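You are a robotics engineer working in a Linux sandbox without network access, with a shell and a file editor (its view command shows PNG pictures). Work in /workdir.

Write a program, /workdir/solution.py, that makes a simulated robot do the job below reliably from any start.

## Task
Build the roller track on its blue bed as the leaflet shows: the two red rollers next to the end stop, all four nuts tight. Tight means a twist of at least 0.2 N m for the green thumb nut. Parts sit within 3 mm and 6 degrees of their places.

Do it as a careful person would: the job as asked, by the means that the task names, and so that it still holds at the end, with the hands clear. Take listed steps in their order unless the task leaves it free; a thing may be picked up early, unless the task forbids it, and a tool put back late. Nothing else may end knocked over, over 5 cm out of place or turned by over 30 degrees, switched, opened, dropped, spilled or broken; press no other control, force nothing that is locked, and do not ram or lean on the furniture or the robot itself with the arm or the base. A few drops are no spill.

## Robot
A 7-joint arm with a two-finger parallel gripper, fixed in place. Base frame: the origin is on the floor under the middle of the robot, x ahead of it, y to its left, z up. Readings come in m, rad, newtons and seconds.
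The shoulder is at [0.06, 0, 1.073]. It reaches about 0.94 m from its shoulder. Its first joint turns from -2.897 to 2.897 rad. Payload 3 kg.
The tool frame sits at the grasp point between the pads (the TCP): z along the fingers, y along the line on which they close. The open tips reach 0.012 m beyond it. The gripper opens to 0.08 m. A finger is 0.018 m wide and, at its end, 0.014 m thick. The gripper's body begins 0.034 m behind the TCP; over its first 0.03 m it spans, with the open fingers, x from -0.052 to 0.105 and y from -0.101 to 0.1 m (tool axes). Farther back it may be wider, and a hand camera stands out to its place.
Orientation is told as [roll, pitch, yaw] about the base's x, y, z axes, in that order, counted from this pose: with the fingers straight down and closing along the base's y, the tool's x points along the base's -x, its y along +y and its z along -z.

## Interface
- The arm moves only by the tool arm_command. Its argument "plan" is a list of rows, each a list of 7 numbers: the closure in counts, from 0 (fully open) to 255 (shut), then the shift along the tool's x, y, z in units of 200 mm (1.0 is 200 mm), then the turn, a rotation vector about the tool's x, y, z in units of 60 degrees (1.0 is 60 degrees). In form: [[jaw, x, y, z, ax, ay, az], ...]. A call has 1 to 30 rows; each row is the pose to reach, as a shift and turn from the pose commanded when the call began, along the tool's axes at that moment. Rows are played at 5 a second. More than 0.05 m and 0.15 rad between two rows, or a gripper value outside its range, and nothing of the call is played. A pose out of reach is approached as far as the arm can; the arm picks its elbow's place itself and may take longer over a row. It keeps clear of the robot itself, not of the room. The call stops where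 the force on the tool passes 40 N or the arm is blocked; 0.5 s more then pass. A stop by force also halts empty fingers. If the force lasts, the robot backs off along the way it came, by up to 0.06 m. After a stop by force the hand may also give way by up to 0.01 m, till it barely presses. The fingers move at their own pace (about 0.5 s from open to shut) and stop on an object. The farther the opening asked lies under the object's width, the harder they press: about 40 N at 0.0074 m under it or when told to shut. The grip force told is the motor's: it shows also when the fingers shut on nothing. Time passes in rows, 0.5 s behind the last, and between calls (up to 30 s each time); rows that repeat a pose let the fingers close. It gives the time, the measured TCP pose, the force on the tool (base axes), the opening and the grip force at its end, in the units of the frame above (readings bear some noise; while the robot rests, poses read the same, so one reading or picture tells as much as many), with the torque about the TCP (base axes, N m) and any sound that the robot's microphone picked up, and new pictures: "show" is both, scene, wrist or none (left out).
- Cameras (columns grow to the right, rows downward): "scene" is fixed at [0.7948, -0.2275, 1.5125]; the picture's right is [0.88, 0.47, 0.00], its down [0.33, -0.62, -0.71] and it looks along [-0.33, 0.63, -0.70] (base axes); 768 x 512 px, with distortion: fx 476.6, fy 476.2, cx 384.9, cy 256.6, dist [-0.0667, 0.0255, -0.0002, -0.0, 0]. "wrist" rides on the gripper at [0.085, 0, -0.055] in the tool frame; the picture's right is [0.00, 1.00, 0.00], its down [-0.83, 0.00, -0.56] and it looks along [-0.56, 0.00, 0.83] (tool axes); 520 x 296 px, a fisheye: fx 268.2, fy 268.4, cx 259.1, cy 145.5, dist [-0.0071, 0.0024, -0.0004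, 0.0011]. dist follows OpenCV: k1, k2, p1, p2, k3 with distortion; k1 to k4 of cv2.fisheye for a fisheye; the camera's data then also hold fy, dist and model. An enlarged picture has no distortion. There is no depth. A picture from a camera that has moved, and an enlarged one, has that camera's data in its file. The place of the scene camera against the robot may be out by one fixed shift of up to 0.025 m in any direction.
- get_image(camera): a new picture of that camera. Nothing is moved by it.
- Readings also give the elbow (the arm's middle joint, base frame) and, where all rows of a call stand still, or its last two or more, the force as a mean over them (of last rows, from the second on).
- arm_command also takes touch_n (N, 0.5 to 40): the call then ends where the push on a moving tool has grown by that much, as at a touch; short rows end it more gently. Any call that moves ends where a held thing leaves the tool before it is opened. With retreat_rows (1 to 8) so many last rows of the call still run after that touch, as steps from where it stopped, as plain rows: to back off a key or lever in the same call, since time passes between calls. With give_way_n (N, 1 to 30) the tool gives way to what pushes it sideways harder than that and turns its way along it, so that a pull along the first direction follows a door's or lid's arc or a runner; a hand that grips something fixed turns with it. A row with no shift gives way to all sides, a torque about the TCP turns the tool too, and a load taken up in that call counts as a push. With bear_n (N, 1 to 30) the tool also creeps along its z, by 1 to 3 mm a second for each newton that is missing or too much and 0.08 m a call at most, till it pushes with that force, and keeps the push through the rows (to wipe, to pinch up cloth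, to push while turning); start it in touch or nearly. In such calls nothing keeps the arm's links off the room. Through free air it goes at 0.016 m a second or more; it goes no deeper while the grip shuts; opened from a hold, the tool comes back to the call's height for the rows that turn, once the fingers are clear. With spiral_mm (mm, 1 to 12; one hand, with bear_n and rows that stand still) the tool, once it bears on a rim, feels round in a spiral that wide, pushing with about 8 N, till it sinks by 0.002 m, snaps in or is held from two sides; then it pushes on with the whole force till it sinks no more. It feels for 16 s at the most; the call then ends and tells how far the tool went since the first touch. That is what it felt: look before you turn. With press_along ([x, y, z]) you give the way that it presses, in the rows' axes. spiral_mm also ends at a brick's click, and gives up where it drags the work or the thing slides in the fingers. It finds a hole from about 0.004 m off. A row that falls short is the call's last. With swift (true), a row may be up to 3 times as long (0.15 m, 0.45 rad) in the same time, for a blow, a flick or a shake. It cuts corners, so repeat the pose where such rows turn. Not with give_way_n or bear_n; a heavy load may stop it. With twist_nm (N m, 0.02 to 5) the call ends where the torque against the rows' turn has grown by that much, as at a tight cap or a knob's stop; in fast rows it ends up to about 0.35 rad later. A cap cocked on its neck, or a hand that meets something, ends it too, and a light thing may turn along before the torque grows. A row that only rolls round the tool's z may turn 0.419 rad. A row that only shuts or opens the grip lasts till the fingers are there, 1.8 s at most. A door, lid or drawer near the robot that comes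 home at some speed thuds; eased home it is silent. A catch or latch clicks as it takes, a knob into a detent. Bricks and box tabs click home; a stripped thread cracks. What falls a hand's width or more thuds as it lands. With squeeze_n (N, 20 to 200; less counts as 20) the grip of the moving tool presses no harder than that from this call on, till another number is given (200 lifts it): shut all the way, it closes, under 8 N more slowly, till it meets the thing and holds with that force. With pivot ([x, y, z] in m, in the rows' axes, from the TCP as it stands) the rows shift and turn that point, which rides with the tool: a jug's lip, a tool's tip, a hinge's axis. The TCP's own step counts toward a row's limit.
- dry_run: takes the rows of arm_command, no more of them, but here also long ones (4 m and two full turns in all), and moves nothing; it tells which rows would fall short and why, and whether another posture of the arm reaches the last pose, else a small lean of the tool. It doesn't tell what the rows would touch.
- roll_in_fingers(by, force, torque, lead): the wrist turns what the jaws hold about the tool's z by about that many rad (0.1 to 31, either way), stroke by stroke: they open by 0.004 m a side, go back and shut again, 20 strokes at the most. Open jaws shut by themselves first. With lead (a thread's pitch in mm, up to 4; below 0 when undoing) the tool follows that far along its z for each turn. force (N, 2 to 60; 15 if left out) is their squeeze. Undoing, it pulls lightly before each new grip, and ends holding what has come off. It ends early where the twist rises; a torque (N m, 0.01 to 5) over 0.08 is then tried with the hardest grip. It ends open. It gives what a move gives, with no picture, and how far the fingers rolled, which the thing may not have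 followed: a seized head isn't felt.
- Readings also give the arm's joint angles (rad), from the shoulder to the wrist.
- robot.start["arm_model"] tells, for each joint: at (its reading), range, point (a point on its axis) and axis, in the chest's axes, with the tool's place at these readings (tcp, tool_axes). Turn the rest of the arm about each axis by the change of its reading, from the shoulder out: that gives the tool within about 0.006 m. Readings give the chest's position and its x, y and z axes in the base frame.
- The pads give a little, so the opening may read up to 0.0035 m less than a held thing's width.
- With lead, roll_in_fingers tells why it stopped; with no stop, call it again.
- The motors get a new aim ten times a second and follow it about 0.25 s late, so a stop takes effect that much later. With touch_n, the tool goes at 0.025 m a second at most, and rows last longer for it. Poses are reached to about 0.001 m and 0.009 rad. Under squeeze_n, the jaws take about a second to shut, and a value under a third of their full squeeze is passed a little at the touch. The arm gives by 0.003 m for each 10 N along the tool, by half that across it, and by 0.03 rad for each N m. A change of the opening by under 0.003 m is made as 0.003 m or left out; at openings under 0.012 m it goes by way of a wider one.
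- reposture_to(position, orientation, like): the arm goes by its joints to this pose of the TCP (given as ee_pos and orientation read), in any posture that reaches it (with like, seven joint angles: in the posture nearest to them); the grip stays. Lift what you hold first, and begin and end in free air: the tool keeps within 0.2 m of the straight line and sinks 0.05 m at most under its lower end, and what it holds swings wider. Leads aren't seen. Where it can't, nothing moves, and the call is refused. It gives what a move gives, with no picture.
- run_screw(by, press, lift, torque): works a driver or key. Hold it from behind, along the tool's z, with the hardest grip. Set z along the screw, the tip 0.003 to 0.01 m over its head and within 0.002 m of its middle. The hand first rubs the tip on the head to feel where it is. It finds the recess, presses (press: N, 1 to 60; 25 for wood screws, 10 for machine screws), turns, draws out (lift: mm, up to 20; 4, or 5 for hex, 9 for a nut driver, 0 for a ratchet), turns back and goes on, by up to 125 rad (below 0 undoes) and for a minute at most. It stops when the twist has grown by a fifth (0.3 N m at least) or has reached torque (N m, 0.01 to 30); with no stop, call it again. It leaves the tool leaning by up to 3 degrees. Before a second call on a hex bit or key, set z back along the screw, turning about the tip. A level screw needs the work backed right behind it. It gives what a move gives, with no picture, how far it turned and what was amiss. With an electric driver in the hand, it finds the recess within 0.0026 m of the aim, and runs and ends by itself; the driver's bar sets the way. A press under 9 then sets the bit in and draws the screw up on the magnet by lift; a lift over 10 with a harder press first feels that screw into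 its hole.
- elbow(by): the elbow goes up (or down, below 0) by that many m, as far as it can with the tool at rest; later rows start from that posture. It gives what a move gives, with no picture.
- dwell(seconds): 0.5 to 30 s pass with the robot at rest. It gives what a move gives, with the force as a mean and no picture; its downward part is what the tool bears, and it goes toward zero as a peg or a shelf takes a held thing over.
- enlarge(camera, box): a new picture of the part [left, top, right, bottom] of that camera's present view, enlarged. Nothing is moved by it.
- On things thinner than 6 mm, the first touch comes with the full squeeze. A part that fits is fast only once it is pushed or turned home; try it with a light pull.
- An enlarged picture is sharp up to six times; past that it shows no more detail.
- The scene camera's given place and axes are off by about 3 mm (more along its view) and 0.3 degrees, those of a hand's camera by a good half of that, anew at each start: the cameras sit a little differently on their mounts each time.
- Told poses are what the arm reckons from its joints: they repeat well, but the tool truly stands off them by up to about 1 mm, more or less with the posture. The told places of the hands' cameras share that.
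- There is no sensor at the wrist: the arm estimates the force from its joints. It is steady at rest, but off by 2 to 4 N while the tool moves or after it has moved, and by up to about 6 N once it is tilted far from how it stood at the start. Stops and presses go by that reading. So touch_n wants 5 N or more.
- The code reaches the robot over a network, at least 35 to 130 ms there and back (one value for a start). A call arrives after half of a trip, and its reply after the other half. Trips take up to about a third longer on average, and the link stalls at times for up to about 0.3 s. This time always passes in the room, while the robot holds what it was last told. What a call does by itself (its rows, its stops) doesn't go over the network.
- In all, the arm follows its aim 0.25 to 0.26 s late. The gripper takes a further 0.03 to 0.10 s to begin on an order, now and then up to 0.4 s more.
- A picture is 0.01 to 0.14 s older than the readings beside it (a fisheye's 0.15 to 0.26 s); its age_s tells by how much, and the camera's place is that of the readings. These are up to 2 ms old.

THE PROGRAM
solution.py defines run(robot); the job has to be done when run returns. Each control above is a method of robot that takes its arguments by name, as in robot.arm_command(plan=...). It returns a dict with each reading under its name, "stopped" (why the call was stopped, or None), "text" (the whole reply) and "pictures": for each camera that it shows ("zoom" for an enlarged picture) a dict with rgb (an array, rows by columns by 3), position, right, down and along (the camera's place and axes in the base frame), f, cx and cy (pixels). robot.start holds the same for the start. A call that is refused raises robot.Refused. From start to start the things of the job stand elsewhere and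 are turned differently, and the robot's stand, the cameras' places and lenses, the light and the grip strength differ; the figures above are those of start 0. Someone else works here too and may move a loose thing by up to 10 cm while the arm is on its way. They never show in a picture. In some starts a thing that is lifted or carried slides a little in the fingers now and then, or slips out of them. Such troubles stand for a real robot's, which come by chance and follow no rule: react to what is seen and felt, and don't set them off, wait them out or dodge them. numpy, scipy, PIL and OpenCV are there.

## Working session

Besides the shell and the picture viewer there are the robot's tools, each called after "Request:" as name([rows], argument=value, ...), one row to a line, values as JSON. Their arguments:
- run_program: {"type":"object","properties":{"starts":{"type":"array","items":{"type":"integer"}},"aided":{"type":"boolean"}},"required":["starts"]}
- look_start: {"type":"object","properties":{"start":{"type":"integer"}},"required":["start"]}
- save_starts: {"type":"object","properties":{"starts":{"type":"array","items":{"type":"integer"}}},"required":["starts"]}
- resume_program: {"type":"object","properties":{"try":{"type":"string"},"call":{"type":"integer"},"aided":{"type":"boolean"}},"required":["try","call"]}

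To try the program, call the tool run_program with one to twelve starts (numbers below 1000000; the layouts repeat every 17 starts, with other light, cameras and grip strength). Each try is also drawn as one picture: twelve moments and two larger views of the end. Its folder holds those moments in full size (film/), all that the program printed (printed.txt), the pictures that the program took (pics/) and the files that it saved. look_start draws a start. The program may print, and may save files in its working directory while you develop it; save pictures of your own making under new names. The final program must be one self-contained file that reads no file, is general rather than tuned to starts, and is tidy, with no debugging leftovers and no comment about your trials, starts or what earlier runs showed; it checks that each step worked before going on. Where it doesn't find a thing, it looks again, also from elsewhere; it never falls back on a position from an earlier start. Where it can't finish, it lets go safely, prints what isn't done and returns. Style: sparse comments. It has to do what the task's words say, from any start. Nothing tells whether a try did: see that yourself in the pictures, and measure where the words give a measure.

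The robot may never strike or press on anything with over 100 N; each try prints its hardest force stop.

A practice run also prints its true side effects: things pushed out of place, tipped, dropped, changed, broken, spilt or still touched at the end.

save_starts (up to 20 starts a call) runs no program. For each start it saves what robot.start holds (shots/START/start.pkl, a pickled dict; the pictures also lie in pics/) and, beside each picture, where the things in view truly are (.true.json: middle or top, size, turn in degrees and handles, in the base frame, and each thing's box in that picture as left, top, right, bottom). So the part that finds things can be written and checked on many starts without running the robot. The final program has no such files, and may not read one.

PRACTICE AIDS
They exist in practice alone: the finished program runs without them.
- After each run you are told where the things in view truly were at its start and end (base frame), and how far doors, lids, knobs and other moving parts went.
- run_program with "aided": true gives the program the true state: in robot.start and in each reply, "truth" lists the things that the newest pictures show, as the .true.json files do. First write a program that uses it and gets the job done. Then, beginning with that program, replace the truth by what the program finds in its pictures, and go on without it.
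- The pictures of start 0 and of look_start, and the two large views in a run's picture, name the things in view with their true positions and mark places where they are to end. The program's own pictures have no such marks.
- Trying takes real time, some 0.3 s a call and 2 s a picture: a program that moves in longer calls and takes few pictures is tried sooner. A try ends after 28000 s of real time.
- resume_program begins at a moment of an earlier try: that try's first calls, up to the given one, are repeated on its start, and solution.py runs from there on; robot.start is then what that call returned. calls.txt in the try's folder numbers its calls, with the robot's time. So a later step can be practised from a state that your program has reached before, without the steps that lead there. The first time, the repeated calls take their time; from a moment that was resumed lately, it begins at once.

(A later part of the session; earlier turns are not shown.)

```bash
cd /workdir && cat dev/log.py dev/drops.py; cat dev/mock.py | head -150
```

```text
# ---- dev logging
import pickle, time, traceback, sys
LOG = open('log.txt', 'w'); CALLS = open('moves.txt', 'w'); T0 = time.time(); NCALL = [0]; TRUTH = [[]]; DUMP = open('fits.pkl', 'wb'); SEEN = {}
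def fm(v, d=1): return '(' + ' '.join(f'{x:.{d}f}' for x in np.ravel(v)) + ')'
def say(*a):
    print(f'[{NCALL[0]}]', *a, file=LOG, flush=True); print('##', *a, file=CALLS, flush=True)
_ask = Arm.ask
def _logged(self, name, **arguments):
    r = _ask(self, name, **arguments); NCALL[0] += 1
    if r.get('truth'): TRUTH[0] = r['truth']
    if 'ee_pos' not in r: return r
    opts = ' '.join(f'{k}={v:.3g}' if isinstance(v, float) else f'{k}' for k, v in arguments.items() if k != 'plan')
    extra = [l for l in r['text'].split('\n') if not l.startswith(('time', 'ee_pos', 'orientation', 'ft_', 'opening', 'grip_force', 'joint', 'elbow', 'chest', 'mean force', 'stopped in', 'stops so far'))]
    why = (r['stopped'] or '').replace('the force on the tool changed by as much as was asked', 'TOUCH').split('; the commanded')[0].replace('stopped in ', '')
    line_ = f"{NCALL[0]} t{r['time']:.0f} {name[:4]}{len(arguments.get('plan', []))} {opts} p{fm(np.array(r['ee_pos']) * 1e3)} o{fm(np.degrees(r['orientation']))} F{fm(r['ft_force'])} T{fm(r['ft_torque'], 2)} op{r['opening'] * 1e3:.1f}/{r['grip_force']:.0f} j{r['joint angles'][0]:.1f},{r['joint angles'][2]:.1f} {why} " + ' '.join(extra)
    print(line_, file=CALLS, flush=True)
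    if extra or (why and 'TOUCH' not in why and 'torque grew' not in why): print('   !', f'[{NCALL[0]}]', why[:150], ' '.join(extra)[:200], file=LOG, flush=True)
    return r
Arm.ask = _logged
def overlay(view, parts, others):
    im = np.ascontiguousarray(np.clip(view.rgb[..., ::-1] * (110 / max(view.rgb.mean(), 40)), 0, 255).astype(np.uint8))
    for p in parts:
        e = p.outline(view, [o for o in others if o is not p], 250)
        if not len(e): continue
        px, n, c = match_edges(view, p, e, .6e-3); q = view.project(p.world(e[:, :3]))
        ok = (np.linalg.norm(px - q, axis=1) < 2 * np.maximum(.2e-3 / view.pixel_size(p.world(e[:, :3])), .7)) & (c > .1)
        for (x, y), o in zip(q, ok): cv2.circle(im, (int(x * 16), int(y * 16)), 12, (0, 255, 0) if o else (0, 0, 255), -1, cv2.LINE_AA, 4)
    return im
_fit = fit
def pack(p): return (p.kind.name, p.pos, p.axes, p.kind.solids[0].low[1] if p.kind.name == 'hand' else 0)
def vid(v):
    key = getattr(v, 'key', None)
    if key is None:
        key = v.key = len(SEEN); SEEN[key] = 1
        pickle.dump(('rgb', key, cv2.imencode('.png', v.rgb)[1]), DUMP)
    d = {k: x for k, x in v.__dict__.items() if k not in ('rgb', 'blinds')}; d['blinds'] = [pack(b) for b in v.blinds]
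    return d
def true_of(p, truth=None):
    word = {'bed': 'track bed', 'red roller': 'red brake'}.get(p.kind.name, p.kind.name)
    T = [np.array(t['centre']) for t in truth or TRUTH[0] if word in t['name'] and 'centre' in t]
    if p.kind is BED: T = [t - p.axes @ [0.0162, 0, 0.0435] for t in T]
    T = [t for t in T if np.linalg.norm(t - p.pos) < 0.03]
    return min(T, key=lambda t: np.linalg.norm(t - p.pos)) if T else None
def err(p):
    t = true_of(p)
    return '' if t is None else 'E' + fm((p.pos - t) @ p.axes * 1e3)
def fit(part, views, free, others=()):
    p, q = _fit(part, views, free, others)
    f = sys._getframe(1)
    while f.f_code.co_name.startswith(('<', 'identify', 'best_of', 'seen', 'wide_fit')): f = f.f_back
    who = {'closer_look': 'examine', 'still_there': 'find_still'}.get(f.f_code.co_name, f.f_code.co_name)
    pickle.dump(('fit', NCALL[0], who, pack(part), [vid(v) for v in views], free, [pack(o) for o in others], pack(p), q, true_of(p, START[0] if who.startswith('find_') else None)), DUMP); DUMP.flush()
    if not who.startswith(('find_', 'calibrate')):
        d = (p.pos - part.pos) @ part.axes * 1e3; r = np.degrees(rotvec(part.axes.T @ p.axes))
        say(f'  {who} {part.kind.name[:6]}{'' if p.upright else '!'} z{(p.pos[2] - .74) * 1e3:.0f} q{q:.2f} d{fm(d)} r{fm(r)} {err(p) or fm(p.pos * 1e3)}')
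        for i, v in enumerate(views): cv2.imwrite(f'fit_{NCALL[0]:04d}_{who[:7]}_{part.kind.name[:3]}{i}.jpg', overlay(v, [p], others), [1, 80])
    return p, q
def traced(cls, name, describe=None):
    old = getattr(cls, name)
    def new(self, *a, **k):
        if describe is None: say(name, *[f'{x.kind.name} {fm(x.pos * 1e3, 0)}' for x in a if isinstance(x, Part)], f'real{time.time() - T0:.0f}')
        r = old(self, *a, **k)
        if describe: say(name, describe(self, r, *a))
        return r
    setattr(cls, name, new)
for name in ("fill", "move_aside", "tip_over", "tighten"): traced(Builder, name)
traced(Arm, 'centre_elbow'); traced(Worker, 'drag')
for name in ('turn_up', 'make_room'): traced(Builder, name)
_init = Trouble.__init__
Trouble.__init__ = lambda s, m: say('TROUBLE', m) or _init(s, m)
traced(Eye, 'calibrate', lambda s, r, *a: f'mount{fm(r[0] * 1e3)} point{fm(r[1] * 1e3)} miss{fm(r[2] * 1e3, 2)}')
traced(Bench, 'take_stock', lambda s, r, *a: f'bed{fm(s.bed.pos * 1e3)} yaw{math.degrees(angle_of(s.bed.axes[:, 0])):.1f} leaf{s.leaflet and fm(s.bed.local(s.leaflet.pos) * 1e3, 0)} ' + ' '.join(p.kind.name[:2] + fm(p.pos * 1e3, 0) for p in s.loose) + f' real{time.time() - T0:.0f}')
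traced(Worker, 'grip', lambda s, r, p, pos, axes: f'lean{math.degrees(lean_of(axes)):.0f} yaw{wrist_yaw(pos, axes):.1f} held{fm(s.held.pos * 1e3)} op{s.arm.opening * 1e3:.1f} grip{s.arm.reply["grip_force"]:.0f}')
traced(Worker, 'lower', lambda s, r, t, *a: f'{r} off{fm((s.held.placed(s.arm.pos, s.arm.axes).pos - t.pos) @ t.axes * 1e3)} F{fm(s.arm.force)}')
_run = run
START = [None]
def run(robot):
    START[0] = robot.start.get('truth')
    try: _run(robot)
    except Exception: say('CRASH', traceback.format_exc()[-500:]); print('crash', traceback.format_exc()[-80:])
    say('END', f'real{time.time() - T0:.0f}')

# ---- dev: injected drops
import random
ODDS = {STEEL: .3, RED: .3, KEEPER: .5, RAIL: .5, SPACER: .35, NUT: .3, STOP: .85}
MOST_SETBACKS = 100
DROP = dict(left=None, worker=None, seen=set(), fails=0, seat=None, rng=None, armed=False)
_grip0, _fill0, _ask0 = Worker.grip, Builder.fill, Arm.ask
def _grip1(self, part, pos, axes):
    DROP['worker'], DROP['left'] = self, None
    if DROP['armed'] and part.kind is DROP['seat'].kind:
        DROP['armed'] = False
        if DROP['rng'].random() < ODDS[part.kind]: DROP['left'] = DROP['rng'].uniform(*((.025, .085) if DROP['rng'].random() < .3 else (.18, .36))); DROP['from'] = part.pos; DROP['dist'] = DROP['left']
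    return _grip0(self, part, pos, axes)
def _fill1(self, seat):
    if DROP['rng'] is None: DROP['rng'] = random.Random(int(abs(self.bench.bed.pos[0]) * 1e7))
    if DROP['seat'] is not seat: DROP.update(seat=seat, fails=0, armed=True)
    else:
        DROP['fails'] += 1
        if DROP['fails'] > 4:
            say('GIVEUP', seat.kind.name); print('giveup', seat.kind.name)
            self.bench.built += [s for s in self.bench.open_seats() if s is seat or (seat.kind in (KEEPER, SPACER, RAIL) and s.kind is not STOP)]
            return
    return _fill0(self, seat)
def _ask1(self, name, **arguments):
    w = DROP['worker']
    if name == 'arm_command' and w and w.held and DROP['left'] is not None and 'bear_n' not in arguments:
        plan = np.array(arguments['plan']); run_ = np.cumsum(np.linalg.norm(np.diff(np.vstack([np.zeros(3), plan[:, 1:4]]), axis=0), axis=1)) * .2
        if run_[-1] > DROP['left']:
            i = int((run_ > DROP['left']).argmax()); DROP['left'] = None
            plan[i:, 0] = 255 * (1 - (jaw_width(w.held) + 4 * MM) / .08); arguments['plan'] = plan[:i + 4].tolist()
            _ask0(self, name, **arguments)
            _ask0(self, name, plan=[[plan[-1, 0], 0, 0, 0, 0, 0, 0]] * 4)
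            r = dict(_ask0(self, name, plan=[[255, 0, 0, 0, 0, 0, 0]] * 2), stopped='the held thing left the tool')
            _ask0(self, 'get_image', camera='scene')
            kind = w.held.kind; word = {'red roller': 'red brake'}.get(kind.name, kind.name); known = w.bench.things()
            new = [t for t in TRUTH[0] if 'centre' in t and 'bed' not in t['name'] and all(np.linalg.norm(np.array(t['centre']) - k.pos) > .006 for k in known)]
            loc = lambda p: fm(w.bench.bed.local(np.array(p)) * 1e3, 0)
            say('DROP', kind.name, f"d{DROP['dist'] * 1e3:.0f} from{loc(DROP['from'])} at{loc(r['ee_pos'])} ->", *[t['name'][:6] + loc(t['centre']) + f"{t.get('tilt', '')}" for t in new if 'roller' in t['name'] or any(k in t['name'] for k in ('keeper', 'rail', 'spacer', 'nut', 'stop'))])
            return r
        DROP['left'] -= run_[-1]
    return _ask0(self, name, **arguments)
Worker.grip, Builder.fill, Arm.ask = _grip1, _fill1, _ask1
import builtins
def print(*a, **k):
    if 'file' in k or not str(a[0]).startswith('Setback'): builtins.print(*a, **k)
# usage: python3 dev/mock.py layouts...   control-flow smoke test with a perfect robot and perfect sight
exec(open('/workdir/dev/replay.py').read())
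import traceback
START = pickle.load(open('/workdir/shots/0/start.pkl', 'rb'))
class Mock:
    class Refused(Exception): pass
    def __init__(self):
        self.start = START; self.pos = np.array(START['ee_pos']); self.axes = DOWN.copy(); self.opening = .08; self.calls = 0; self.spun = 0; self.width = 0; self.least = 1
    def reply(self, stopped=None, pictures=None):
        self.calls += 1
        return dict(ee_pos=self.pos, orientation=Rotation.from_matrix(self.axes @ DOWN.T).as_euler('xyz'), opening=self.opening, ft_force=[0, 0, 0], ft_torque=[0, 0, 0], stopped=stopped, pictures=pictures, grip_force=30, text='', time=0, **{'joint angles': [0.0] * 7})
    def get_image(self, camera): return self.reply(pictures=START['pictures'])
    def enlarge(self, camera, box):
        assert 0 <= box[0] < box[2] <= 520 and 0 <= box[1] < box[3] <= 296, box
        return self.reply(pictures={'zoom': START['pictures']['wrist']})
    def arm_command(self, plan, **o):
        assert 1 <= len(plan) <= 30
        p0, a0 = self.pos, self.axes
        for r in plan:
            p, a = p0 + a0 @ np.array(r[1:4]) * .2, a0 @ turn(np.array(r[4:]) * math.pi / 3)
            s = rotvec(self.axes.T @ a)
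            if np.linalg.norm(p - self.pos) > .05 or np.linalg.norm(s) > (.419 if flat(s) < 1e-3 else .15): raise self.Refused('row too long')
            self.pos, self.axes = p, a
            self.least = min(self.least, spare_reach(p, a))
            if not YAW_RANGE[0] - .2 < wrist_yaw(p, a) < YAW_RANGE[1] + .2: print('YAW', wrist_yaw(p, a))
        self.opening = max(.08 * (1 - plan[-1][0] / 255), self.width if plan[-1][0] > 250 else 0)
        if 'twist_nm' in o:
            self.spun += 1
            if self.spun > 3: return self.reply('the torque grew by the amount asked')
        return self.reply()
def play(k, scene=''):
    global fit, identify, boss_is_up
    boss_is_up = lambda nut, *a: not nut.upright; Worker.has_its_colour = lambda *a: True
    b, V = layout(k); robot = Mock(); B = Builder(robot); out = []
    def find_work():
        B.bench = bench = b; B.calibrated = True
        b.chart = Chart(V, SHOULDER * [1, 1, 0] + 0.5 * heading(azimuth(b.bed.pos)) + b.height * Z, 0.62)
        b.chart.explain(b.things())
        for p in b.loose:
            if p.kind is STEEL:
                t = min([t for t in truths(k) if t.kind is STEEL], key=lambda t: flat(t.pos - p.pos)); p.pos, p.axes = t.pos, t.axes
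            b.note_stand(p)
    B.bench = b; B.find_work = find_work; B.survey = lambda: B.survey_views(azimuth(b.bed.pos))
    fit = lambda part, views, free, others=(): (part, 1.0)
    identify = lambda part, *a, **k: (part, 1.0)
    grip, tighten, aside = B.grip, B.tighten, B.move_aside
    def g(part, pos, axes):
        robot.width = jaw_width(part, axes[:, 1]) - MM; room = b.room(part.pos, part)
        gap = room.gap(pos, axes, jaw_width(part, axes[:, 1]) + part.kind.slack)
        if gap < 2.5 * MM or lean_of(axes) > .3: out.append(f'{part.kind.name[:3]}:L{math.degrees(lean_of(axes)):.0f}g{gap * 1e3:.1f}')
        grip(part, pos, axes)
    def t(seat): robot.width = .025; robot.spun = 0; tighten(seat)
    def a(part): out.append('ASIDE-' + part.kind.name[:3]); return aside(part)
    B.grip, B.tighten, B.move_aside = g, t, a
    if scene:
        find_work(); B.find_work = None; B.tried = True
        kind = dict(spacer=SPACER, nut=NUT, flip=NUT, stop=STOP, rail=RAIL, keeper=KEEPER, hem=RAIL)[scene]
        for s in SEATS[:first_step(kind)]:
            b.built.append(s); b.loose.remove(b.supply(s.kind)[0])
        p = b.supply(kind)[0]
        if scene == 'hem': q = b.supply(kind)[1]; p.pos = q.pos + (p.pos - q.pos) * .55
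        else: q = lying(kind, turn(.3 * (kind not in BARS) * Z) @ p.level @ postures(kind)[1 + (scene == 'flip')], p.pos, underside(p)); p.pos, p.axes = q.pos, q.axes
        def snap(part, *a, **k):
            return lying(part.kind, part.level @ posture_of(part), part.pos, underside(part)), 1.0
        identify = snap
        for name in ('turn_up', 'drag', 'make_room', 'set_down'):
            def wrap_(name=name, old=getattr(B, name)):
                def new(*a):
                    t = time.time(); r = old(*a); out.append(f'{name}={bool(r)}/{time.time() - t:.0f}s' + (f'/L{math.degrees(lean_of(a[1])):.0f}' if name == 'set_down' else '')); return r
                setattr(B, name, new)
            wrap_()
        globals()['MOST_SETBACKS'] = 0
    t0 = time.time(); B.build(); B.withdraw()
    print(k, scene, len(b.built), f'calls{robot.calls} reach{robot.least * 1e3:.0f}', *out, f'{time.time() - t0:.0f}s', flush=True)
if __name__ == '__main__':
    for k in sys.argv[1:]:
        try: play(int(k.split(':')[0]), *k.split(':')[1:])
        except Exception: print(k, traceback.format_exc()[-600:])
```

```bash
cd /workdir && (OMP_NUM_THREADS=1 timeout 560 python3 dev/mock.py 0 3 5 7:rail > tmp/mockA.txt 2>&1 &) ; OMP_NUM_THREADS=1 timeout 560 python3 dev/mock.py 6 10 13 16 7:hem > tmp/mockB.txt 2>&1; sleep 5; cat tmp/mockA.txt tmp/mockB.txt; cat tmp/t2.py
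```

```text
Setback: no steel roller can be taken.
Setback: no steel roller can be taken.
Setback: no steel roller can be taken.
Setback: no steel roller can be taken.
Setback: no steel roller can be taken.
Setback: no steel roller can be taken.
Setback: no steel roller can be taken.
Setback: no steel roller can be taken.
Setback: no steel roller can be taken.
Setback: no steel roller can be taken.
Setback: no steel roller can be taken.
Setback: no steel roller can be taken.
Setback: no steel roller can be taken.
Setback: no steel roller can be taken.
Setback: no steel roller can be taken.
Setback: no steel roller can be taken.
Setback: no steel roller can be taken.
Setback: no steel roller can be taken.
Setback: no steel roller can be taken.
Setback: no steel roller can be taken.
Setback: no steel roller can be taken.
Setback: no steel roller can be taken.
Setback: no steel roller can be taken.
Setback: no steel roller can be taken.
Setback: no steel roller can be taken.
Setback: no steel roller can be taken.
0  3 calls637 reach16 56s
3  19 calls576 reach7 ASIDE-red red:L20g1.8 ste:L31g1.1 48s
5  19 calls571 reach3 ASIDE-thu ste:L18g1.4 thu:L30g24.4 73s
7 rail 19 calls283 reach12 turn_up=True/1s gui:L0g1.4 thu:L20g21.3 17s
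6  19 calls560 reach5 ste:L22g1.6 64s
10  19 calls599 reach13 gui:L10g1.2 ASIDE-gui 60s
13  19 calls555 reach18 thu:L20g7.8 81s
16  19 calls556 reach9 ste:L18g1.1 51s
7 hem 19 calls270 reach12 ASIDE-gui drag=True/0s make_room=True/9s thu:L20g21.3 21s
exec(open('/workdir/dev/replay.py').read())
for k in map(int, sys.argv[1:]):
    b, V = layout(k); old = b.loose; t0 = time.time()
    n = Bench(); n.height, n.bed, n.leaflet = b.height, b.bed, b.leaflet
    n.take_stock(Chart(V, SHOULDER * [1, 1, 0] + 0.5 * heading(azimuth(b.bed.pos)) + b.height * Z, 0.62))
    T = truths(k); bad = []
    for p in n.loose:
        d = min([np.linalg.norm(t.pos - p.pos) for t in T + old if t.kind is p.kind])
        if d > .004 or not n.lies_plainly(p): bad.append(f'{p.kind.name[:3]} d{d * 1e3:.0f} up{p.upright} z{(p.pos[2] - b.height) * 1e3:.0f}')
    print(k, len(n.loose), bad, f'{time.time() - t0:.0f}s', flush=True)
```

```bash
cd /workdir && cat src/55_chart.py src/50_fit.py src/60_eye.py src/65_room.py
```

```text
# ---------------------------------------------------------------- finding things by their colour

WOOD = np.array([4.7, 0.17, -0.37])
HUES = {"wood": (0.0, 0.0), "grey": (-0.17, 0.30), "red": (0.8, 0.23), "yellow": (0.02, -0.85),
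        "blue": (-0.48, 0.65), "green": (-0.6, 0.0)}


def wood_tone(views):
    tones = np.vstack([view.tones(1.0)[::4, ::4].reshape(-1, 3) for view in views])
    tone = WOOD
    for width in (0.2, 0.14, 0.1):
        alike = np.linalg.norm(tones[:, 1:] - tone[1:], axis=1) < width
        tone = np.median(tones[alike], axis=0) if alike.any() else tone
    return tone


def colour_masks(view, wood):
    tones = view.tones(0.7) - wood
    nearest = np.argmin([np.linalg.norm(tones[..., 1:] - hue, axis=2) for hue in HUES.values()], axis=0)
    masks = {colour: nearest == index for index, colour in enumerate(HUES)}
    masks["black"] = (masks["grey"] & (tones[..., 0] < -0.6)) | (masks["wood"] & (tones[..., 0] < -1.4))
    masks["grey"] &= tones[..., 0] > -1.3
    masks["paper"] = ~masks["wood"]
    return masks


def colour_share(view, wood, colour, points):
    return sample(np.float32(colour_masks(view, wood)[colour]), view.project(points)).mean()


def boss_is_up(nut, view, wood):
    """Seen aslant, a nut's raised boss hides most of the green rim beyond it."""
    top = nut.pos + NUT.half[2] * Z
    away = top - view.eye
    spokes = np.array([heading(angle_of(away) + spread) for spread in np.linspace(-0.4, 0.4, 9)])
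    rim = 15 * colour_share(view, wood, NUT.colour, top + spokes[:, None] * np.linspace(3, 18, 100)[:, None] * MM)
    return rim < 4.7 - 2 * flat(away) / abs(away[2])


def covered(view, parts):
    """The pixels that these parts take up, with a little to spare."""
    mask = np.zeros(view.rgb.shape[:2], np.uint8)
    for part in parts:
        points = part.world(part.kind.skin)
        points = points[view.frames(points, 0)]
        if len(points):
            dots = np.zeros_like(mask)
            dots[tuple(np.round(view.project(points)[:, ::-1]).astype(int).T)] = 1
            size = 1 + 2 * math.ceil(1.5 * MM / view.pixel_size(points).min())
            mask |= cv2.dilate(dots, np.ones((size, size)))
    return mask > 0


class Chart:
    """The views' colours laid onto level planes over the bench."""

    def __init__(self, views, centre, span, cell=2 * MM):
        self.views, self.cell = views, cell
        self.wood = wood_tone(views)
        self.masks = [colour_masks(view, self.wood) for view in views]
        self.explained = [{None: covered(view, view.blinds)} for view in views]
        steps = np.arange(-span, span, cell)
        self.places = centre + np.dstack([*np.meshgrid(steps, steps), np.zeros((len(steps),) * 2)])
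        self.bare = self.layer("wood", 0.0)
        self.on_bench = cv2.blur(self.bare, (round(0.07 / cell),) * 2) > 0.2

    def cells(self, points):
        return (points - self.places[0, 0])[..., :2] / self.cell

    def clearance(self, points):
        """For each place how far the bench round it is bare and free of these points."""
        free = np.uint8(cv2.blur(self.bare, (3, 3)) > 0.6)
        free[tuple(np.clip(np.round(self.cells(points)), 0, len(free) - 1).astype(int).T[::-1])] = 0
        return cv2.distanceTransform(free, cv2.DIST_L2, 5) * self.cell

    def explain(self, parts):
        for view, explained in zip(self.views, self.explained):
            for part in parts:
                explained[part.kind.colour] = explained.get(part.kind.colour, False) | covered(view, [part])

    def nearest_views(self, point):
        return sorted((view for view in self.views if view.frames(point)), key=lambda view: view.pixel_size(point))[:4]

    def layer(self, colour, height, on_top=False):
        """For each place the share of the views that show the colour there.

        Known things are left out; on_top leaves out only those of this colour.
        """
        points = self.places + height * Z
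        total = np.zeros((*points.shape[:2], 2))
        for view, masks, explained in zip(self.views, self.masks, self.explained):
            unknown = ~np.any([mask for key, mask in explained.items() if not on_top or key in (None, colour)], axis=0)
            image = np.float32(np.dstack([masks[colour] & unknown, unknown]))
            shown = cv2.remap(image, np.float32(view.project(points)), None, cv2.INTER_LINEAR)
            total += shown * (MM / view.pixel_size(points))[..., None] ** 3
        doubt = 0.05 * on_top
        return np.float32((total[..., 0] + 0.4 * doubt) / (total[..., 1] + doubt + 1e-3))

    def stencil(self, skin):
        """Rewards the colour on a thing's footprint and punishes it in a band around."""
        half = math.ceil((np.abs(skin[:, :2]).max() + 12 * MM) / self.cell)

        def distance(points):
            outside = np.ones((2 * half + 1,) * 2, np.uint8)
            outside[tuple(np.round(points[:, 1::-1] / self.cell + half).astype(int).T)] = 0
            return cv2.distanceTransform(cv2.medianBlur(outside, 3), cv2.DIST_L2, 3) * self.cell

        low = distance(skin[skin[:, 2] < 0.04])
        inside, band = low == 0, (distance(skin) > 3.5 * MM) & (low < 10.5 * MM)
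        return np.float32(inside / inside.sum() - band / band.sum())

    def candidates(self, kind, height, axes, count, within=True, on_top=False):
        """The best matches of the kind's footprint, each with its score."""
        skin = kind.skin @ axes.T
        layer = self.layer(kind.colour, height + (0.015 if kind in (BED, LEAFLET) else 0.7 * skin[:, 2].max()), on_top)
        size = np.abs(skin[:, :2]).max(axis=0)
        period, step = (2 * math.pi, 0.06) if kind in (BED, LEAFLET) else (math.pi, min(0.4, 5 * MM / size.max()))
        best, best_yaw = np.zeros_like(layer), np.zeros(layer.shape)
        for yaw in [0.0] if kind in RINGS and abs(axes[2, 2]) > 0.9 else np.arange(0, period, step):
            score = cv2.filter2D(layer, -1, self.stencil(skin @ turn(yaw * Z).T), borderType=cv2.BORDER_CONSTANT)
            best_yaw[score > best] = yaw
            best = np.maximum(best, score)
        best *= self.on_bench & within
        found = []
        while len(found) < count and best.max() > 0.2:
            peak = np.unravel_index(best.argmax(), best.shape)
            spin = turn(best_yaw[peak] * Z)
            found.append((Part(kind, self.places[peak] + height * Z, spin @ axes), float(best[peak])))
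            best[(np.abs((self.places - self.places[peak]) @ spin)[..., :2] < size * [1.6, 1] + 9 * MM).all(axis=2)] = 0
        return found

# ---------------------------------------------------------------- fitting shapes to pictures

def edge_normals(view, part, edges):
    points = part.world(edges[:, :3])
    pixels = view.project(points)
    along = unit(view.project(points + 1e-4 * edges[:, 3:] @ part.axes.T) - pixels)
    return points, pixels, along[:, ::-1] * [1, -1]


def match_edges(view, part, edges, reach):
    """For each model edge point the picture's edge across it: pixel, normal and contrast."""
    points, pixels, normals = edge_normals(view, part, edges)
    reach = max(2.5, reach / np.median(view.pixel_size(points)))
    offsets = np.linspace(-reach - 3, reach + 3, 41)
    step = offsets[1] - offsets[0]
    across = pixels[:, None] + offsets[:, None] * normals[:, None]
    image = view.rgb.astype(np.float32)
    profiles = np.mean([sample(image, across + side * normals[:, None, ::-1] * [1, -1]) for side in (-2, -1, 0, 1, 2)], axis=0)
    slope = np.linalg.norm(gaussian_filter1d(profiles, max(1.0 / step, 0.8), axis=1, order=1), axis=2)
    slope *= 3 / max(step, 0.3) ** 0.5 / step ** 0.5 / (profiles.mean(axis=(1, 2))[:, None] + 12)
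    peaks = (slope[:, 1:-1] >= slope[:, :-2]) & (slope[:, 1:-1] >= slope[:, 2:])
    best = 1 + (np.sqrt(slope[:, 1:-1]) * peaks * np.exp(-(offsets[1:-1] / reach) ** 2)).argmax(axis=1)
    before, peak, after = (slope[np.arange(len(best)), best + k] for k in (-1, 0, 1))
    offset = offsets[best] + step * np.clip(0.5 * (before - after) / np.minimum(before - 2 * peak + after, -1e-9), -1, 1)
    return pixels + offset[:, None] * normals, normals, peak


def edge_evidence(view, part, edges, twists, blur):
    """How well the picture's edges follow the outline after each of the twists."""
    points, _, normals = edge_normals(view, part, edges)
    blur = max(0.8, blur / np.median(view.pixel_size(points)))
    shrink = max(1, int(blur / 2))
    image = cv2.resize(view.rgb.astype(np.float32), None, fx=1 / shrink, fy=1 / shrink, interpolation=cv2.INTER_AREA)
    blur /= shrink
    image = cv2.GaussianBlur(image, (0, 0), blur)
    down, right = np.gradient(image, axis=(0, 1)) * (2.5 * blur / (image.mean(axis=2, keepdims=True) + 12))
    tensor = np.dstack([(right * right).sum(axis=2), (right * down).sum(axis=2), (down * down).sum(axis=2)])
    places = points + twists[:, None, :3] + np.cross(twists[:, None, 3:], points - part.pos)
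    found = sample(tensor.astype(np.float32), (view.project(places) + 0.5) / shrink - 0.5)
    across = (found * np.c_[normals[:, 0] ** 2, 2 * normals.prod(axis=1), normals[:, 1] ** 2]).sum(axis=2)
    along = found[..., 0] + found[..., 2] - across
    strength = np.maximum(np.sqrt(np.maximum(across, 0)) - np.sqrt(np.maximum(along, 0)), 0)
    return (strength / (strength + 0.25)).sum(axis=1)


def freedoms(shift, spin=(0, 0, 0), axes=np.eye(3)):
    """The twists, one to a row, by which a pose may be off: mm along and degrees about the axes."""
    twists = np.zeros((6, 6))
    twists[:3, :3], twists[3:, 3:] = (axes * shift).T * MM, (axes * np.radians(spin)).T
    return twists[np.any(twists, axis=1)]


def sweeps_of(part, free):
    """How far each of the freedoms moves the part's surface."""
    arms = part.kind.cloud[::5] @ part.axes.T
    return np.linalg.norm(free[:, None, :3] + np.cross(free[:, None, 3:], arms), axis=2).max(axis=1)


def rough_fits(start, sights, free, finest, count):
    """The likeliest amounts of the freedoms, from grids that get finer and finer."""
    sweeps = sweeps_of(start, free)
    found, ranges = [np.zeros(len(free))], 2.0 * sweeps * (sweeps >= np.sort(sweeps)[-3:][0])
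    while ranges.max() > 1.5 * finest:
        step = max(finest, ranges.max() / 6)
        steps = [np.arange(-int(span / step), int(span / step) + 1) * step / max(sweep, 1e-9) for span, sweep in zip(ranges, sweeps)]
        grid, peaks = np.array(list(itertools.product(*steps))), []
        for amounts in found:
            scores = sum(edge_evidence(view, start.moved(amounts @ free), edges, grid @ free, 0.6 * step) for view, edges in sights)
            scores *= 1 - 0.015 * ((grid + amounts) ** 2).sum(axis=1)
            for _ in range(count // len(found)):
                best = grid[scores.argmax()]
                peaks.append(amounts + best)
                scores[(np.abs(grid - best) * sweeps).max(axis=1) < 1.5 * step] = 0
        found, ranges = peaks, np.minimum(ranges, 1.4 * step)
    return found


def refine(start, amounts, views, free, others, finest):
    for reach in (2.0, 1.2, 0.8, 0.6):
        part, rows, misses, scales, contrasts = start.moved(amounts @ free), [], [], [], []
        for view in views:
            edges = part.outline(view, others)
            if len(edges):
                pixels, normals, contrast = match_edges(view, part, edges, reach * finest)
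                points = part.world(edges[:, :3])
                here, size = view.project(points), view.pixel_size(points)
                nudged = view.project(points + 0.01 * (free[:, None, :3] + np.cross(free[:, None, 3:], points - part.pos)))
                rows.append((((nudged - here) * normals).sum(axis=2) * size).T / 0.01)
                misses.append(((pixels - here) * normals).sum(axis=1) * size)
                scales.append(np.maximum(0.2 * MM, 0.7 * size))
                contrasts.append(contrast)
        if not rows:
            return part, 0.0
        rows, misses, scales, contrasts = map(np.concatenate, (rows, misses, scales, contrasts))
        change = np.zeros(len(free))
        for width in (2.0 * reach, 1.5 * reach, max(reach, 1.0)):
            weights = np.clip(contrasts / 0.3 - 0.15, 0, 1) / (1 + ((misses - rows @ change) / scales / width) ** 2)
            weights *= 0.04 / scales ** 2
            change = np.linalg.solve(rows.T * weights @ rows + np.eye(len(free)), rows.T * weights @ misses - amounts)
        amounts = amounts + change
    matched = (np.abs(misses - rows @ change) < 2 * scales) & (contrasts > 0.1)
    return start.moved(amounts @ free), matched.sum() / max(len(matched), 60)


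def best_of(fits):
    return max(fits, key=lambda found: found[1], default=(None, 0.0))


def fit(part, views, free, others=()):
    """The part moved onto the views' edges, and the share of its outline that they bear out."""
    sights = [(view, edges) for view in views if len(edges := part.outline(view, others, 200)) > 10]
    if not sights:
        return part, 0.0
    finest = max(0.8 * MM, 1.2 * min(view.pixel_size(part.world(edges[:, :3])).mean() for view, edges in sights))
    guesses = rough_fits(part, sights, free, finest, 4 if part.kind.colour == "grey" else 1)
    return best_of(refine(part, amounts, [view for view, _ in sights], free, others, finest) for amounts in guesses)


def wide_fit(part, views, free, others=()):
    """A fit from far off in all freedoms: the best of many random poses are varied, ever more finely."""
    dice, sweeps = np.random.default_rng(0), sweeps_of(part, free)
    amounts = dice.uniform(-1, 1, (6000, len(free)))
    for step in np.array([4.0, 3.2, 2.5, 2.0, 1.5, 1.1, 0.8]) * MM:
        scores = np.zeros(len(amounts))
        for view in views:
            if len(edges := part.outline(view, others if step < 3 * MM else (), 70)) > 10:
                scores += edge_evidence(view, part, edges, amounts @ free, 0.6 * step)
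        best = amounts[np.argsort(-scores)[:60]]
        part, best = part.moved(best[0] @ free), best - best[0]
        amounts = np.vstack([best, np.repeat(best, 25, axis=0) + dice.normal(size=(1500, len(free))) * 0.7 * step / sweeps])
    return fit(part, views, free * (1.5 * MM / sweeps)[:, None], others)


# ---------------------------------------------------------------- the hand camera

class Eye:
    """The camera's pose is reckoned from the tool's, so that the two agree."""

    def __init__(self, arm):
        self.arm, self.mount = arm, np.zeros(6)
        self.lens = View(arm.ask("get_image", camera="wrist")["pictures"]["wrist"])
        self.place = (self.lens.eye - arm.pos) @ arm.axes, arm.axes.T @ self.lens.axes

    def posed(self, view, pos, axes):
        view.told = pos + axes @ self.place[0], axes @ self.place[1]
        view.blinds = [hand_at(pos, axes, self.arm.opening)]
        view.remount(self.mount)
        return view

    def forecast(self, pos, axes):
        return self.posed(copy.copy(self.lens), pos, axes)

    def picture(self, spot=None):
        """The whole view or, for a spot (a point and a radius), that part enlarged."""
        arm = self.arm
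        if spot is None:
            picture = arm.ask("get_image", camera="wrist")["pictures"]["wrist"]
        else:
            view, (point, radius) = self.forecast(arm.pos, arm.axes), spot
            half = int(np.clip(radius / view.pixel_size(point), 43, view.size.min() // 2))
            x, y = (int(middle) for middle in np.clip(view.project(point), half, view.size - half))
            picture = arm.ask("enlarge", camera="wrist", box=[x - half, y - half, x + half, y + half])["pictures"]["zoom"]
        return self.posed(View(picture), arm.pos, arm.axes)

    def calibrate(self, sightings, guess):
        """Finds the camera's mount from sightings (view and pixel) of one point; returns the point and the misses."""
        def misses(values):
            for view, _ in sightings:
                view.remount(values[:6] * MM)
            point = guess + values[6:] * MM
            return np.array([(view.project(point) - pixel) * view.pixel_size(point) for view, pixel in sightings]) / MM

        def costs(values):
            return np.r_[misses(values).ravel() / 0.15, values[:3] / 4, values[3:6] / 4]

        values = least_squares(costs, np.zeros(9), loss="soft_l1", f_scale=2.0).x
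        return values[:6] * MM, guess + values[6:] * MM, np.linalg.norm(misses(values), axis=1) * MM


# ---------------------------------------------------------------- room for the hand

PALM_CORNERS = MM * np.array([(x, side * y, z) for side in (-1, 1) for x, y, z in (
    (21, 94, -34), (-21, 94, -34), (24, 102, -42), (-24, 102, -42), (-52, 35, -44), (110, 14, -49), (110, 14, -83))])


def hand_gap(points, pos, axes, opening):
    """The least distance from the points to the fingers, palm, clamp, camera or wrist."""
    x, y, z = ((points - pos) @ axes / MM).T
    side = np.abs(y) - opening / 2 / MM
    pieces = [
        (np.abs(x) - 9.5, -side, side - np.interp(z, (-23, -5), (26.5, 14.5)), z - 12, -34 - z),
        (np.abs(x) - np.interp(z, (-64, -34), (32, 21)), np.abs(y) - np.interp(z, (-42, -34), (102, 94)), z + 34, -112 - z),
        (np.abs(x + 41) - 11, np.abs(y) - 35, np.abs(z + 63.5) - 19.5),
        (np.abs(x - 70) - 40, np.abs(y) - 14, np.abs(z + 66) - 17),
        (np.hypot(x, y) - np.interp(z, (-170, -160), (60, 90)), z + 112, -300 - z)]
    return min(functools.reduce(np.maximum, piece).min(initial=100) for piece in pieces) * MM


def part_gap(points, part):
    return (np.abs(part.local(points)) - part.kind.extent).max(axis=1).min(initial=0.1)


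def lowest_tip(pos, axes, opening):
    return pos[2] + axes[2, 2] * 12 * MM - abs(axes[2, 0]) * 9 * MM - abs(axes[2, 1]) * (opening / 2 + 14.5 * MM)


def lowest_palm(pos, axes):
    return pos[2] + (PALM_CORNERS @ axes[2]).min()


def underside(part):
    return part.pos[2] + (part.kind.cloud @ part.axes[2]).min()


def tightness(gap):
    return 4 * max(0.0, 1 - gap / (12 * MM)) ** 2


class Room:
    """The surfaces of some things near a place, and the bench under them."""

    def __init__(self, parts, height, near=None, radius=0.3):
        points = np.vstack([np.empty((0, 3)), *(part.world(part.kind.cloud) for part in parts)])
        self.points = points if near is None else points[np.linalg.norm((points - near)[:, :2], axis=1) < radius]
        self.height = height

    def floor_under(self, part):
        local = np.abs(part.local(self.points))
        under = (local[:, :2] < 12 * MM).all(axis=1) & (self.points[:, 2] < underside(part) + MM)
        return self.points[under, 2].max(initial=self.height)

    def rested(self, part):
        """The level part, raised and tilted along its length as it would come to lie on these surfaces."""
        points, (along, across, _) = part.world(part.kind.cloud), part.frame()[0].T
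        reach = np.abs(points - part.pos).max(axis=0) + (0.003, 0.003, 0.08)
        near = self.points[(np.abs(self.points - part.pos) < reach).all(axis=1)]
        pairs = cKDTree(points[:, :2]).sparse_distance_matrix(cKDTree(near[:, :2]), 2 * MM, output_type="ndarray")
        needs = self.height - points[:, 2]
        np.maximum.at(needs, pairs["i"], near[pairs["j"], 2] - points[pairs["i"], 2])
        slopes = np.array(both_ways(*np.arange(0.01, 0.5, 0.01)))
        lifts = (needs - slopes[:, None] * ((points - part.pos) @ along)).max(axis=1)
        return part.moved(np.r_[lifts.min() * Z, -math.atan(slopes[lifts.argmin()]) * across])

    def gap(self, pos, axes, opening, held=None):
        lowest = min(lowest_tip(pos, axes, opening), lowest_palm(pos, axes))
        part = held and held.placed(pos, axes)
        points = self.points[self.points[:, 2] > min(lowest, underside(part) if part else lowest) - 0.02]
        gaps = [hand_gap(points, pos, axes, opening), lowest_palm(pos, axes) - self.height - 3 * MM]
        return min(gaps + [part_gap(points, part)] if part else gaps)
```

```bash
cd /workdir && cat src/40_shapes.py | sed -n 1,250p; ls runs | tail -40
```

```text
# ---------------------------------------------------------------- shapes (given in mm)

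def line(start, end, most=120):
    start, end = np.array(start) * MM, np.array(end) * MM
    count = int(np.clip(round(np.linalg.norm(end - start) / MM), 2, most))
    points = start + (np.arange(count)[:, None] + 0.5) / count * (end - start)
    return np.c_[points, np.tile(unit(end - start), (count, 1))]


def ring(centre, radius, axis=2):
    angles = np.linspace(0, 2 * math.pi, max(28, round(7 * radius)), endpoint=False)[:, None]
    first, second = np.eye(3)[[(axis + 1) % 3, (axis + 2) % 3]]
    points = (np.array(centre) + radius * (np.cos(angles) * first + np.sin(angles) * second)) * MM
    return np.c_[points, np.cos(angles) * second - np.sin(angles) * first]


class Solid:
    """A box or, with an axis, the cylinder that fits in it."""

    def __init__(self, low, high, axis=None):
        self.low, self.high = np.sort([low, high], axis=0) * MM
        self.centre, self.half = (self.low + self.high) / 2, (self.high - self.low) / 2
        self.axis = axis
        if axis is not None:
            self.across, self.radius = 1 - np.eye(3)[axis], self.half[axis - 1]

    def hides(self, eye, points, grow):
        rays = points - eye
        with np.errstate(all="ignore"):
            first, second = (self.low - grow - eye) / rays, (self.high + grow - eye) / rays
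            near, far = np.minimum(first, second).max(axis=1), np.maximum(first, second).min(axis=1)
            if self.axis is not None:
                offset, rays = (eye - self.centre) * self.across, rays * self.across
                square, middle = (rays ** 2).sum(axis=1), -rays @ offset
                root = np.sqrt(middle ** 2 - square * (offset @ offset - (self.radius + grow) ** 2))
                near, far = np.maximum(near, (middle - root) / square), np.minimum(far, (middle + root) / square)
            return (near < far) & (near < 1) & (far > 0)

    def creases(self):
        low, high = self.low / MM, self.high / MM
        if self.axis is not None:
            ends = [np.where(self.across, self.centre / MM, end) for end in (low, high)]
            return [ring(end, self.radius / MM, self.axis) for end in ends]
        corners = list(itertools.product(*zip(low, high)))
        return [line(a, b) for a, b in itertools.combinations(corners, 2) if np.count_nonzero(np.subtract(a, b)) == 1]

    def flanks(self, eye):
        """The two lines along which a cylinder turns away from the eye."""
        along, toward = 1 - self.across, (eye - self.centre) * self.across
        near = min(self.radius / np.linalg.norm(toward), 1.0)
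        sideways = np.cross(along, unit(toward)) * math.sqrt(1 - near ** 2)
        middles = [self.centre + self.radius * (near * unit(toward) + sign * sideways) for sign in (1, -1)]
        return [line((middle - along * self.half) / MM, (middle + along * self.half) / MM, 50) for middle in middles]

    def skin(self, spacing):
        steps = [np.linspace(-half, half, 1 + math.ceil(2 * half / spacing)) for half in self.half]
        faces = [np.stack(np.meshgrid(*[s[[0, -1]] if k == axis else s for k, s in enumerate(steps)]), -1).reshape(-1, 3)
                 for axis in range(3)]
        points = np.vstack(faces)
        if self.axis is not None:
            radii = np.linalg.norm(points * self.across, axis=1, keepdims=True)
            points = np.where(self.across, points * self.radius / np.maximum(radii, self.radius), points)
        return self.centre + points


def block(length, width, height):
    return Solid((-length / 2, -width / 2, -height / 2), (length / 2, width / 2, height / 2))


def post(x, y, radius, foot, top):
    return Solid((x - radius, y - radius, foot), (x + radius, y + radius, top), axis=2)


def shaft(radius, start, end):
    return Solid((start, -radius, -radius), (end, radius, radius), axis=0)


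def bores(radius, height, places=(0,)):
    return [ring((x, 0, z), radius) for x in places for z in (-height / 2, height / 2)]


class Kind:
    """A sort of thing: its colour, its solids, and the edges by which it is known.

    The finger tips reach to depth under its middle; the jaws open by slack beyond its width.
    A close picture of it bears out at least the share sure of its outline.
    """

    def __init__(self, name, colour, solids, marks=(), creased=None, depth=0.0, slack=0.0, sure=0.85):
        self.name, self.colour, self.solids, self.sure = name, colour, solids, sure
        creases = [edge for solid in (solids if creased is None else creased) for edge in solid.creases()]
        self.edges = np.vstack([np.empty((0, 6)), *marks, *creases])
        self.skin = np.vstack([solid.skin(2 * MM) for solid in solids])
        self.cloud = self.skin[np.unique(np.floor(self.skin / (3 * MM) + 0.5), axis=0, return_index=True)[1]]
        self.half = np.maximum(-solids[0].low, solids[0].high)
        self.extent = np.abs(self.skin).max(axis=0)
        self.depth, self.slack = depth * MM, slack * MM


def roller_kind(name, colour):
    body = shaft(14, -55, 55)
    shoulders, ends = ([shaft(radius, side * start, side * end) for side in (-1, 1) for radius, start, end in steps]
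                       for steps in ([(12.5, 55, 56.5)], [(9.5, 56.5, 59.7), (3, 59.7, 76)]))
    marks = [ring((side * 56.5, 0, 0), 12.5, axis=0) for side in (-1, 1)]
    return Kind(name, colour, [body, *shoulders, *ends], marks, creased=[body, *ends], depth=9, slack=9, sure=0.72)


RACK_AXIS, STICK_HEIGHT = 24 * MM, 10 * MM
SLOTS = (-115, -69, -23, 23, 69, 115)
STUDS = ((-142, -68), (-142, 68), (142, -68), (142, 68))
PINS = ((173.2, -30), (173.2, 30))
WALL_TOP, ROLLER_TOP, STUD_TOP = 38, 48, 87


def bed_kind():
    walls = [Solid((-155, side * 61, 8), (155, side * 75, WALL_TOP)) for side in (-1, 1)]
    plates = [Solid((-155, -75, 0), (-122.5, 75, 8)), Solid((122.5, -75, 0), (187.8, 75, 8))]
    posts = [post(x, y, 3, WALL_TOP, STUD_TOP - 1) for x, y in STUDS] + [post(x, y, 4, 8, WALL_TOP - 1) for x, y in PINS]
    marks = [ring((x, y, STUD_TOP - chamfer), 2 + chamfer) for x, y in STUDS for chamfer in (0, 1)]
    marks += [ring((x, y, WALL_TOP - chamfer), 3 + chamfer) for x, y in PINS for chamfer in (0, 1)]
    breaks = [-155, *(slot + side * 5.5 for slot in SLOTS for side in (-1, 1)), 155]
    for y in (-75, -61, 61, 75):
        marks += [line((start, y, WALL_TOP), (end, y, WALL_TOP)) for start, end in zip(breaks[::2], breaks[1::2])]
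        marks += [line((x, y, 8), (x, y, WALL_TOP)) for x in (-155, 155)]
    for side in (-1, 1):
        marks += [line((x, side * 61, WALL_TOP), (x, side * 75, WALL_TOP)) for x in breaks]
        marks += [line((155, side * 75, 8), (187.8, side * 75, 8))]
    marks += [line((x, -y, 8), (x, y, 8)) for x, y in ((-155, 61), (187.8, 75))]
    return Kind("bed", "blue", walls + plates + posts, marks, creased=[])


BED = bed_kind()
STEEL = roller_kind("steel roller", "grey")
RED = roller_kind("red roller", "red")
KEEPER = Kind("keeper bar", "grey", [block(310, 14, 6)], bores(3.75, 6, (-142, 142)), depth=6.5, slack=6)
RAIL = Kind("guide rail", "yellow", [block(310, 14, 12)], bores(3.75, 12, (-142, 142)), depth=9, slack=6)
SPACER = Kind("spacer", "grey", [post(0, 0, 7, -9, 9)], bores(3.5, 18), depth=7.5, slack=12)
NUT = Kind("thumb nut", "green", [post(0, 0, 13, -3, 7), post(0, 0, 7.5, -7, -3)], bores(3.3, 14) + [ring((0, 0, 7), 7.5)],
           depth=5.5, slack=12, sure=0.68)
STOP = Kind("end stop", "black", [block(100, 22, 60)], bores(4.75, 60, (-30, 30)), depth=10, slack=14)
LEAFLET = Kind("leaflet", "paper", [Solid((-215, 0, -0.5), (215, 307, 0))], [line((-215, 2, 0), (215, 2, 0))])
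CRADLE = Kind("rack", None, [Solid((-73, -28, -24), (73, 28, -18)), Solid((-73, -28, -24), (-61, 28, 4)),
                             Solid((61, -28, -24), (73, 28, 4))], creased=[])
STICKS = Kind("sticks", None, [Solid((side * 75, -26, -10), (side * 95, 26, 0)) for side in (-1, 1)], creased=[])
ROLLERS, BARS, RINGS = (STEEL, RED), (KEEPER, RAIL), (SPACER, NUT)


@dataclass(eq=False)
class Part:
    kind: Kind
    pos: np.ndarray
    axes: np.ndarray

    def world(self, points):
        return self.pos + np.asarray(points) @ self.axes.T

    def at(self, *millimetres):
        return self.world(np.array(millimetres) * MM)

    def local(self, points):
        return (points - self.pos) @ self.axes

    def moved(self, twist):
        return Part(self.kind, self.pos + twist[:3], turn(twist[3:]) @ self.axes)

    def placed(self, pos, axes):
        """This part, given in some frame, once that frame has the pose."""
        return Part(self.kind, pos + axes @ self.pos, axes @ self.axes)

    def seen_from(self, pos, axes):
        return Part(self.kind, (self.pos - pos) @ axes, axes.T @ self.axes)

    def frame(self):
        """Its axes and half sizes, renamed so that the last points up and the first is the longer of the others."""
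        order = [[2, 1, 0], [0, 2, 1], [0, 1, 2]][np.abs(self.axes[2]).argmax()]
        along, _, up = self.axes.T[order]
        up = up * np.sign(up[2])
        return np.c_[along, np.cross(up, along), up], self.kind.half[order]

    @property
    def yaw(self):
        return angle_of(self.frame()[0][:, 0])

    @property
    def level(self):
        return turn(self.yaw * Z)

    @property
    def upright(self):
        """A nut takes the thread only with its boss down; other parts are alike either way up."""
        return np.abs(self.axes[2]).argmax() == 2 and (self.kind is not NUT or self.axes[2, 2] > 0)

    @property
    def round(self):
        return self.kind in RINGS and np.abs(self.axes[2]).argmax() == 2

    def hides(self, eye, points, grow):
        eye, points = self.local(eye), self.local(points)
        return np.any([solid.hides(eye, points, grow) for solid in self.kind.solids], axis=0)

    def outline(self, view, others=(), most=400):
        """The edge points that the view shows, with their directions, in the part's own frame."""
        eye = self.local(view.eye)
        flanks = [edge for solid in self.kind.solids if solid.axis is not None for edge in solid.flanks(eye)]
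        edges = np.vstack([self.kind.edges, *flanks])
        points = self.world(edges[:, :3])
        lowest = self.world(self.kind.skin[::7])[:, 2].min()
        edges = edges[view.frames(points, 6) & (points[:, 2] > lowest + 1.5 * MM)]
        edges = edges[~self.hides(view.eye, self.world(edges[:, :3]), -0.25 * MM)]
        edges = edges[::1 + len(edges) // (2 * most)]
        edges = edges[~hidden(view, self.world(edges[:, :3]), others, 0.7 * MM)]
        return edges[::1 + len(edges) // most]


def hidden(view, points, others, grow):
    """Which of the points lie behind the view's blinds or the other things."""
    rays = points - view.eye
    found = np.zeros(len(points), bool)
    for other in (*view.blinds, *others):
        apart = np.linalg.norm(np.cross(unit(rays), other.pos - view.eye), axis=1)
        if (apart < np.linalg.norm(other.kind.extent) + grow).any():
            found |= other.hides(view.eye, points, grow)
    return found


@functools.lru_cache(maxsize=None)
def hand_kind(gap):
    """The fingers and the palm, as far as they come into the hand camera's pictures."""
    solids = [Solid((-9.5, side * gap, top), (9.5, side * (gap + thick), tip))
              for side in (-1, 1) for top, tip, thick in ((-6, 12.5, 15), (-15, -6, 21), (-34, -15, 27))]
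    return Kind("hand", None, solids + [Solid((-20, -100, -44), (20, 100, -34))], creased=[])


def hand_at(pos, axes, opening):
    return Part(hand_kind(round(opening / MM) / 2), pos, axes)


def seat(kind, x, y, z, yaw=0.0):
    return Part(kind, np.array([x, y, z]) * MM, turn(yaw * Z))


# The leaflet's steps, as places on the bed. Its x runs toward the end stop.
SEATS = ([seat(STEEL, x, 0, 34, math.pi / 2) for x in SLOTS[:4]]
         + [seat(RED, x, 0, 34, math.pi / 2) for x in SLOTS[4:]]
         + [seat(KEEPER, 0, y, 41) for y in (-68, 68)]
         + [seat(SPACER, x, y, 53) for x, y in STUDS]
         + [seat(RAIL, 0, y, 68) for y in (-68, 68)]
         + [seat(NUT, x, y, 81) for x, y in STUDS]
         + [seat(STOP, PINS[0][0], 0, 38, math.pi / 2)])
021_start364
021_start366
021_start371
022_start374
022_start375
022_start377
022_start378
022_start379
022_start380
022_start382
022_start384
022_start385
022_start386
022_start387
022_start390
023_start391
023_start392
023_start394
023_start395
023_start396
023_start397
023_start399
023_start401
023_start402
023_start403
023_start404
023_start407
024_start408
024_start409
024_start410
024_start411
024_start412
024_start413
024_start414
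024_start415
024_start416
024_start417
024_start418
024_start419
025_start411
```

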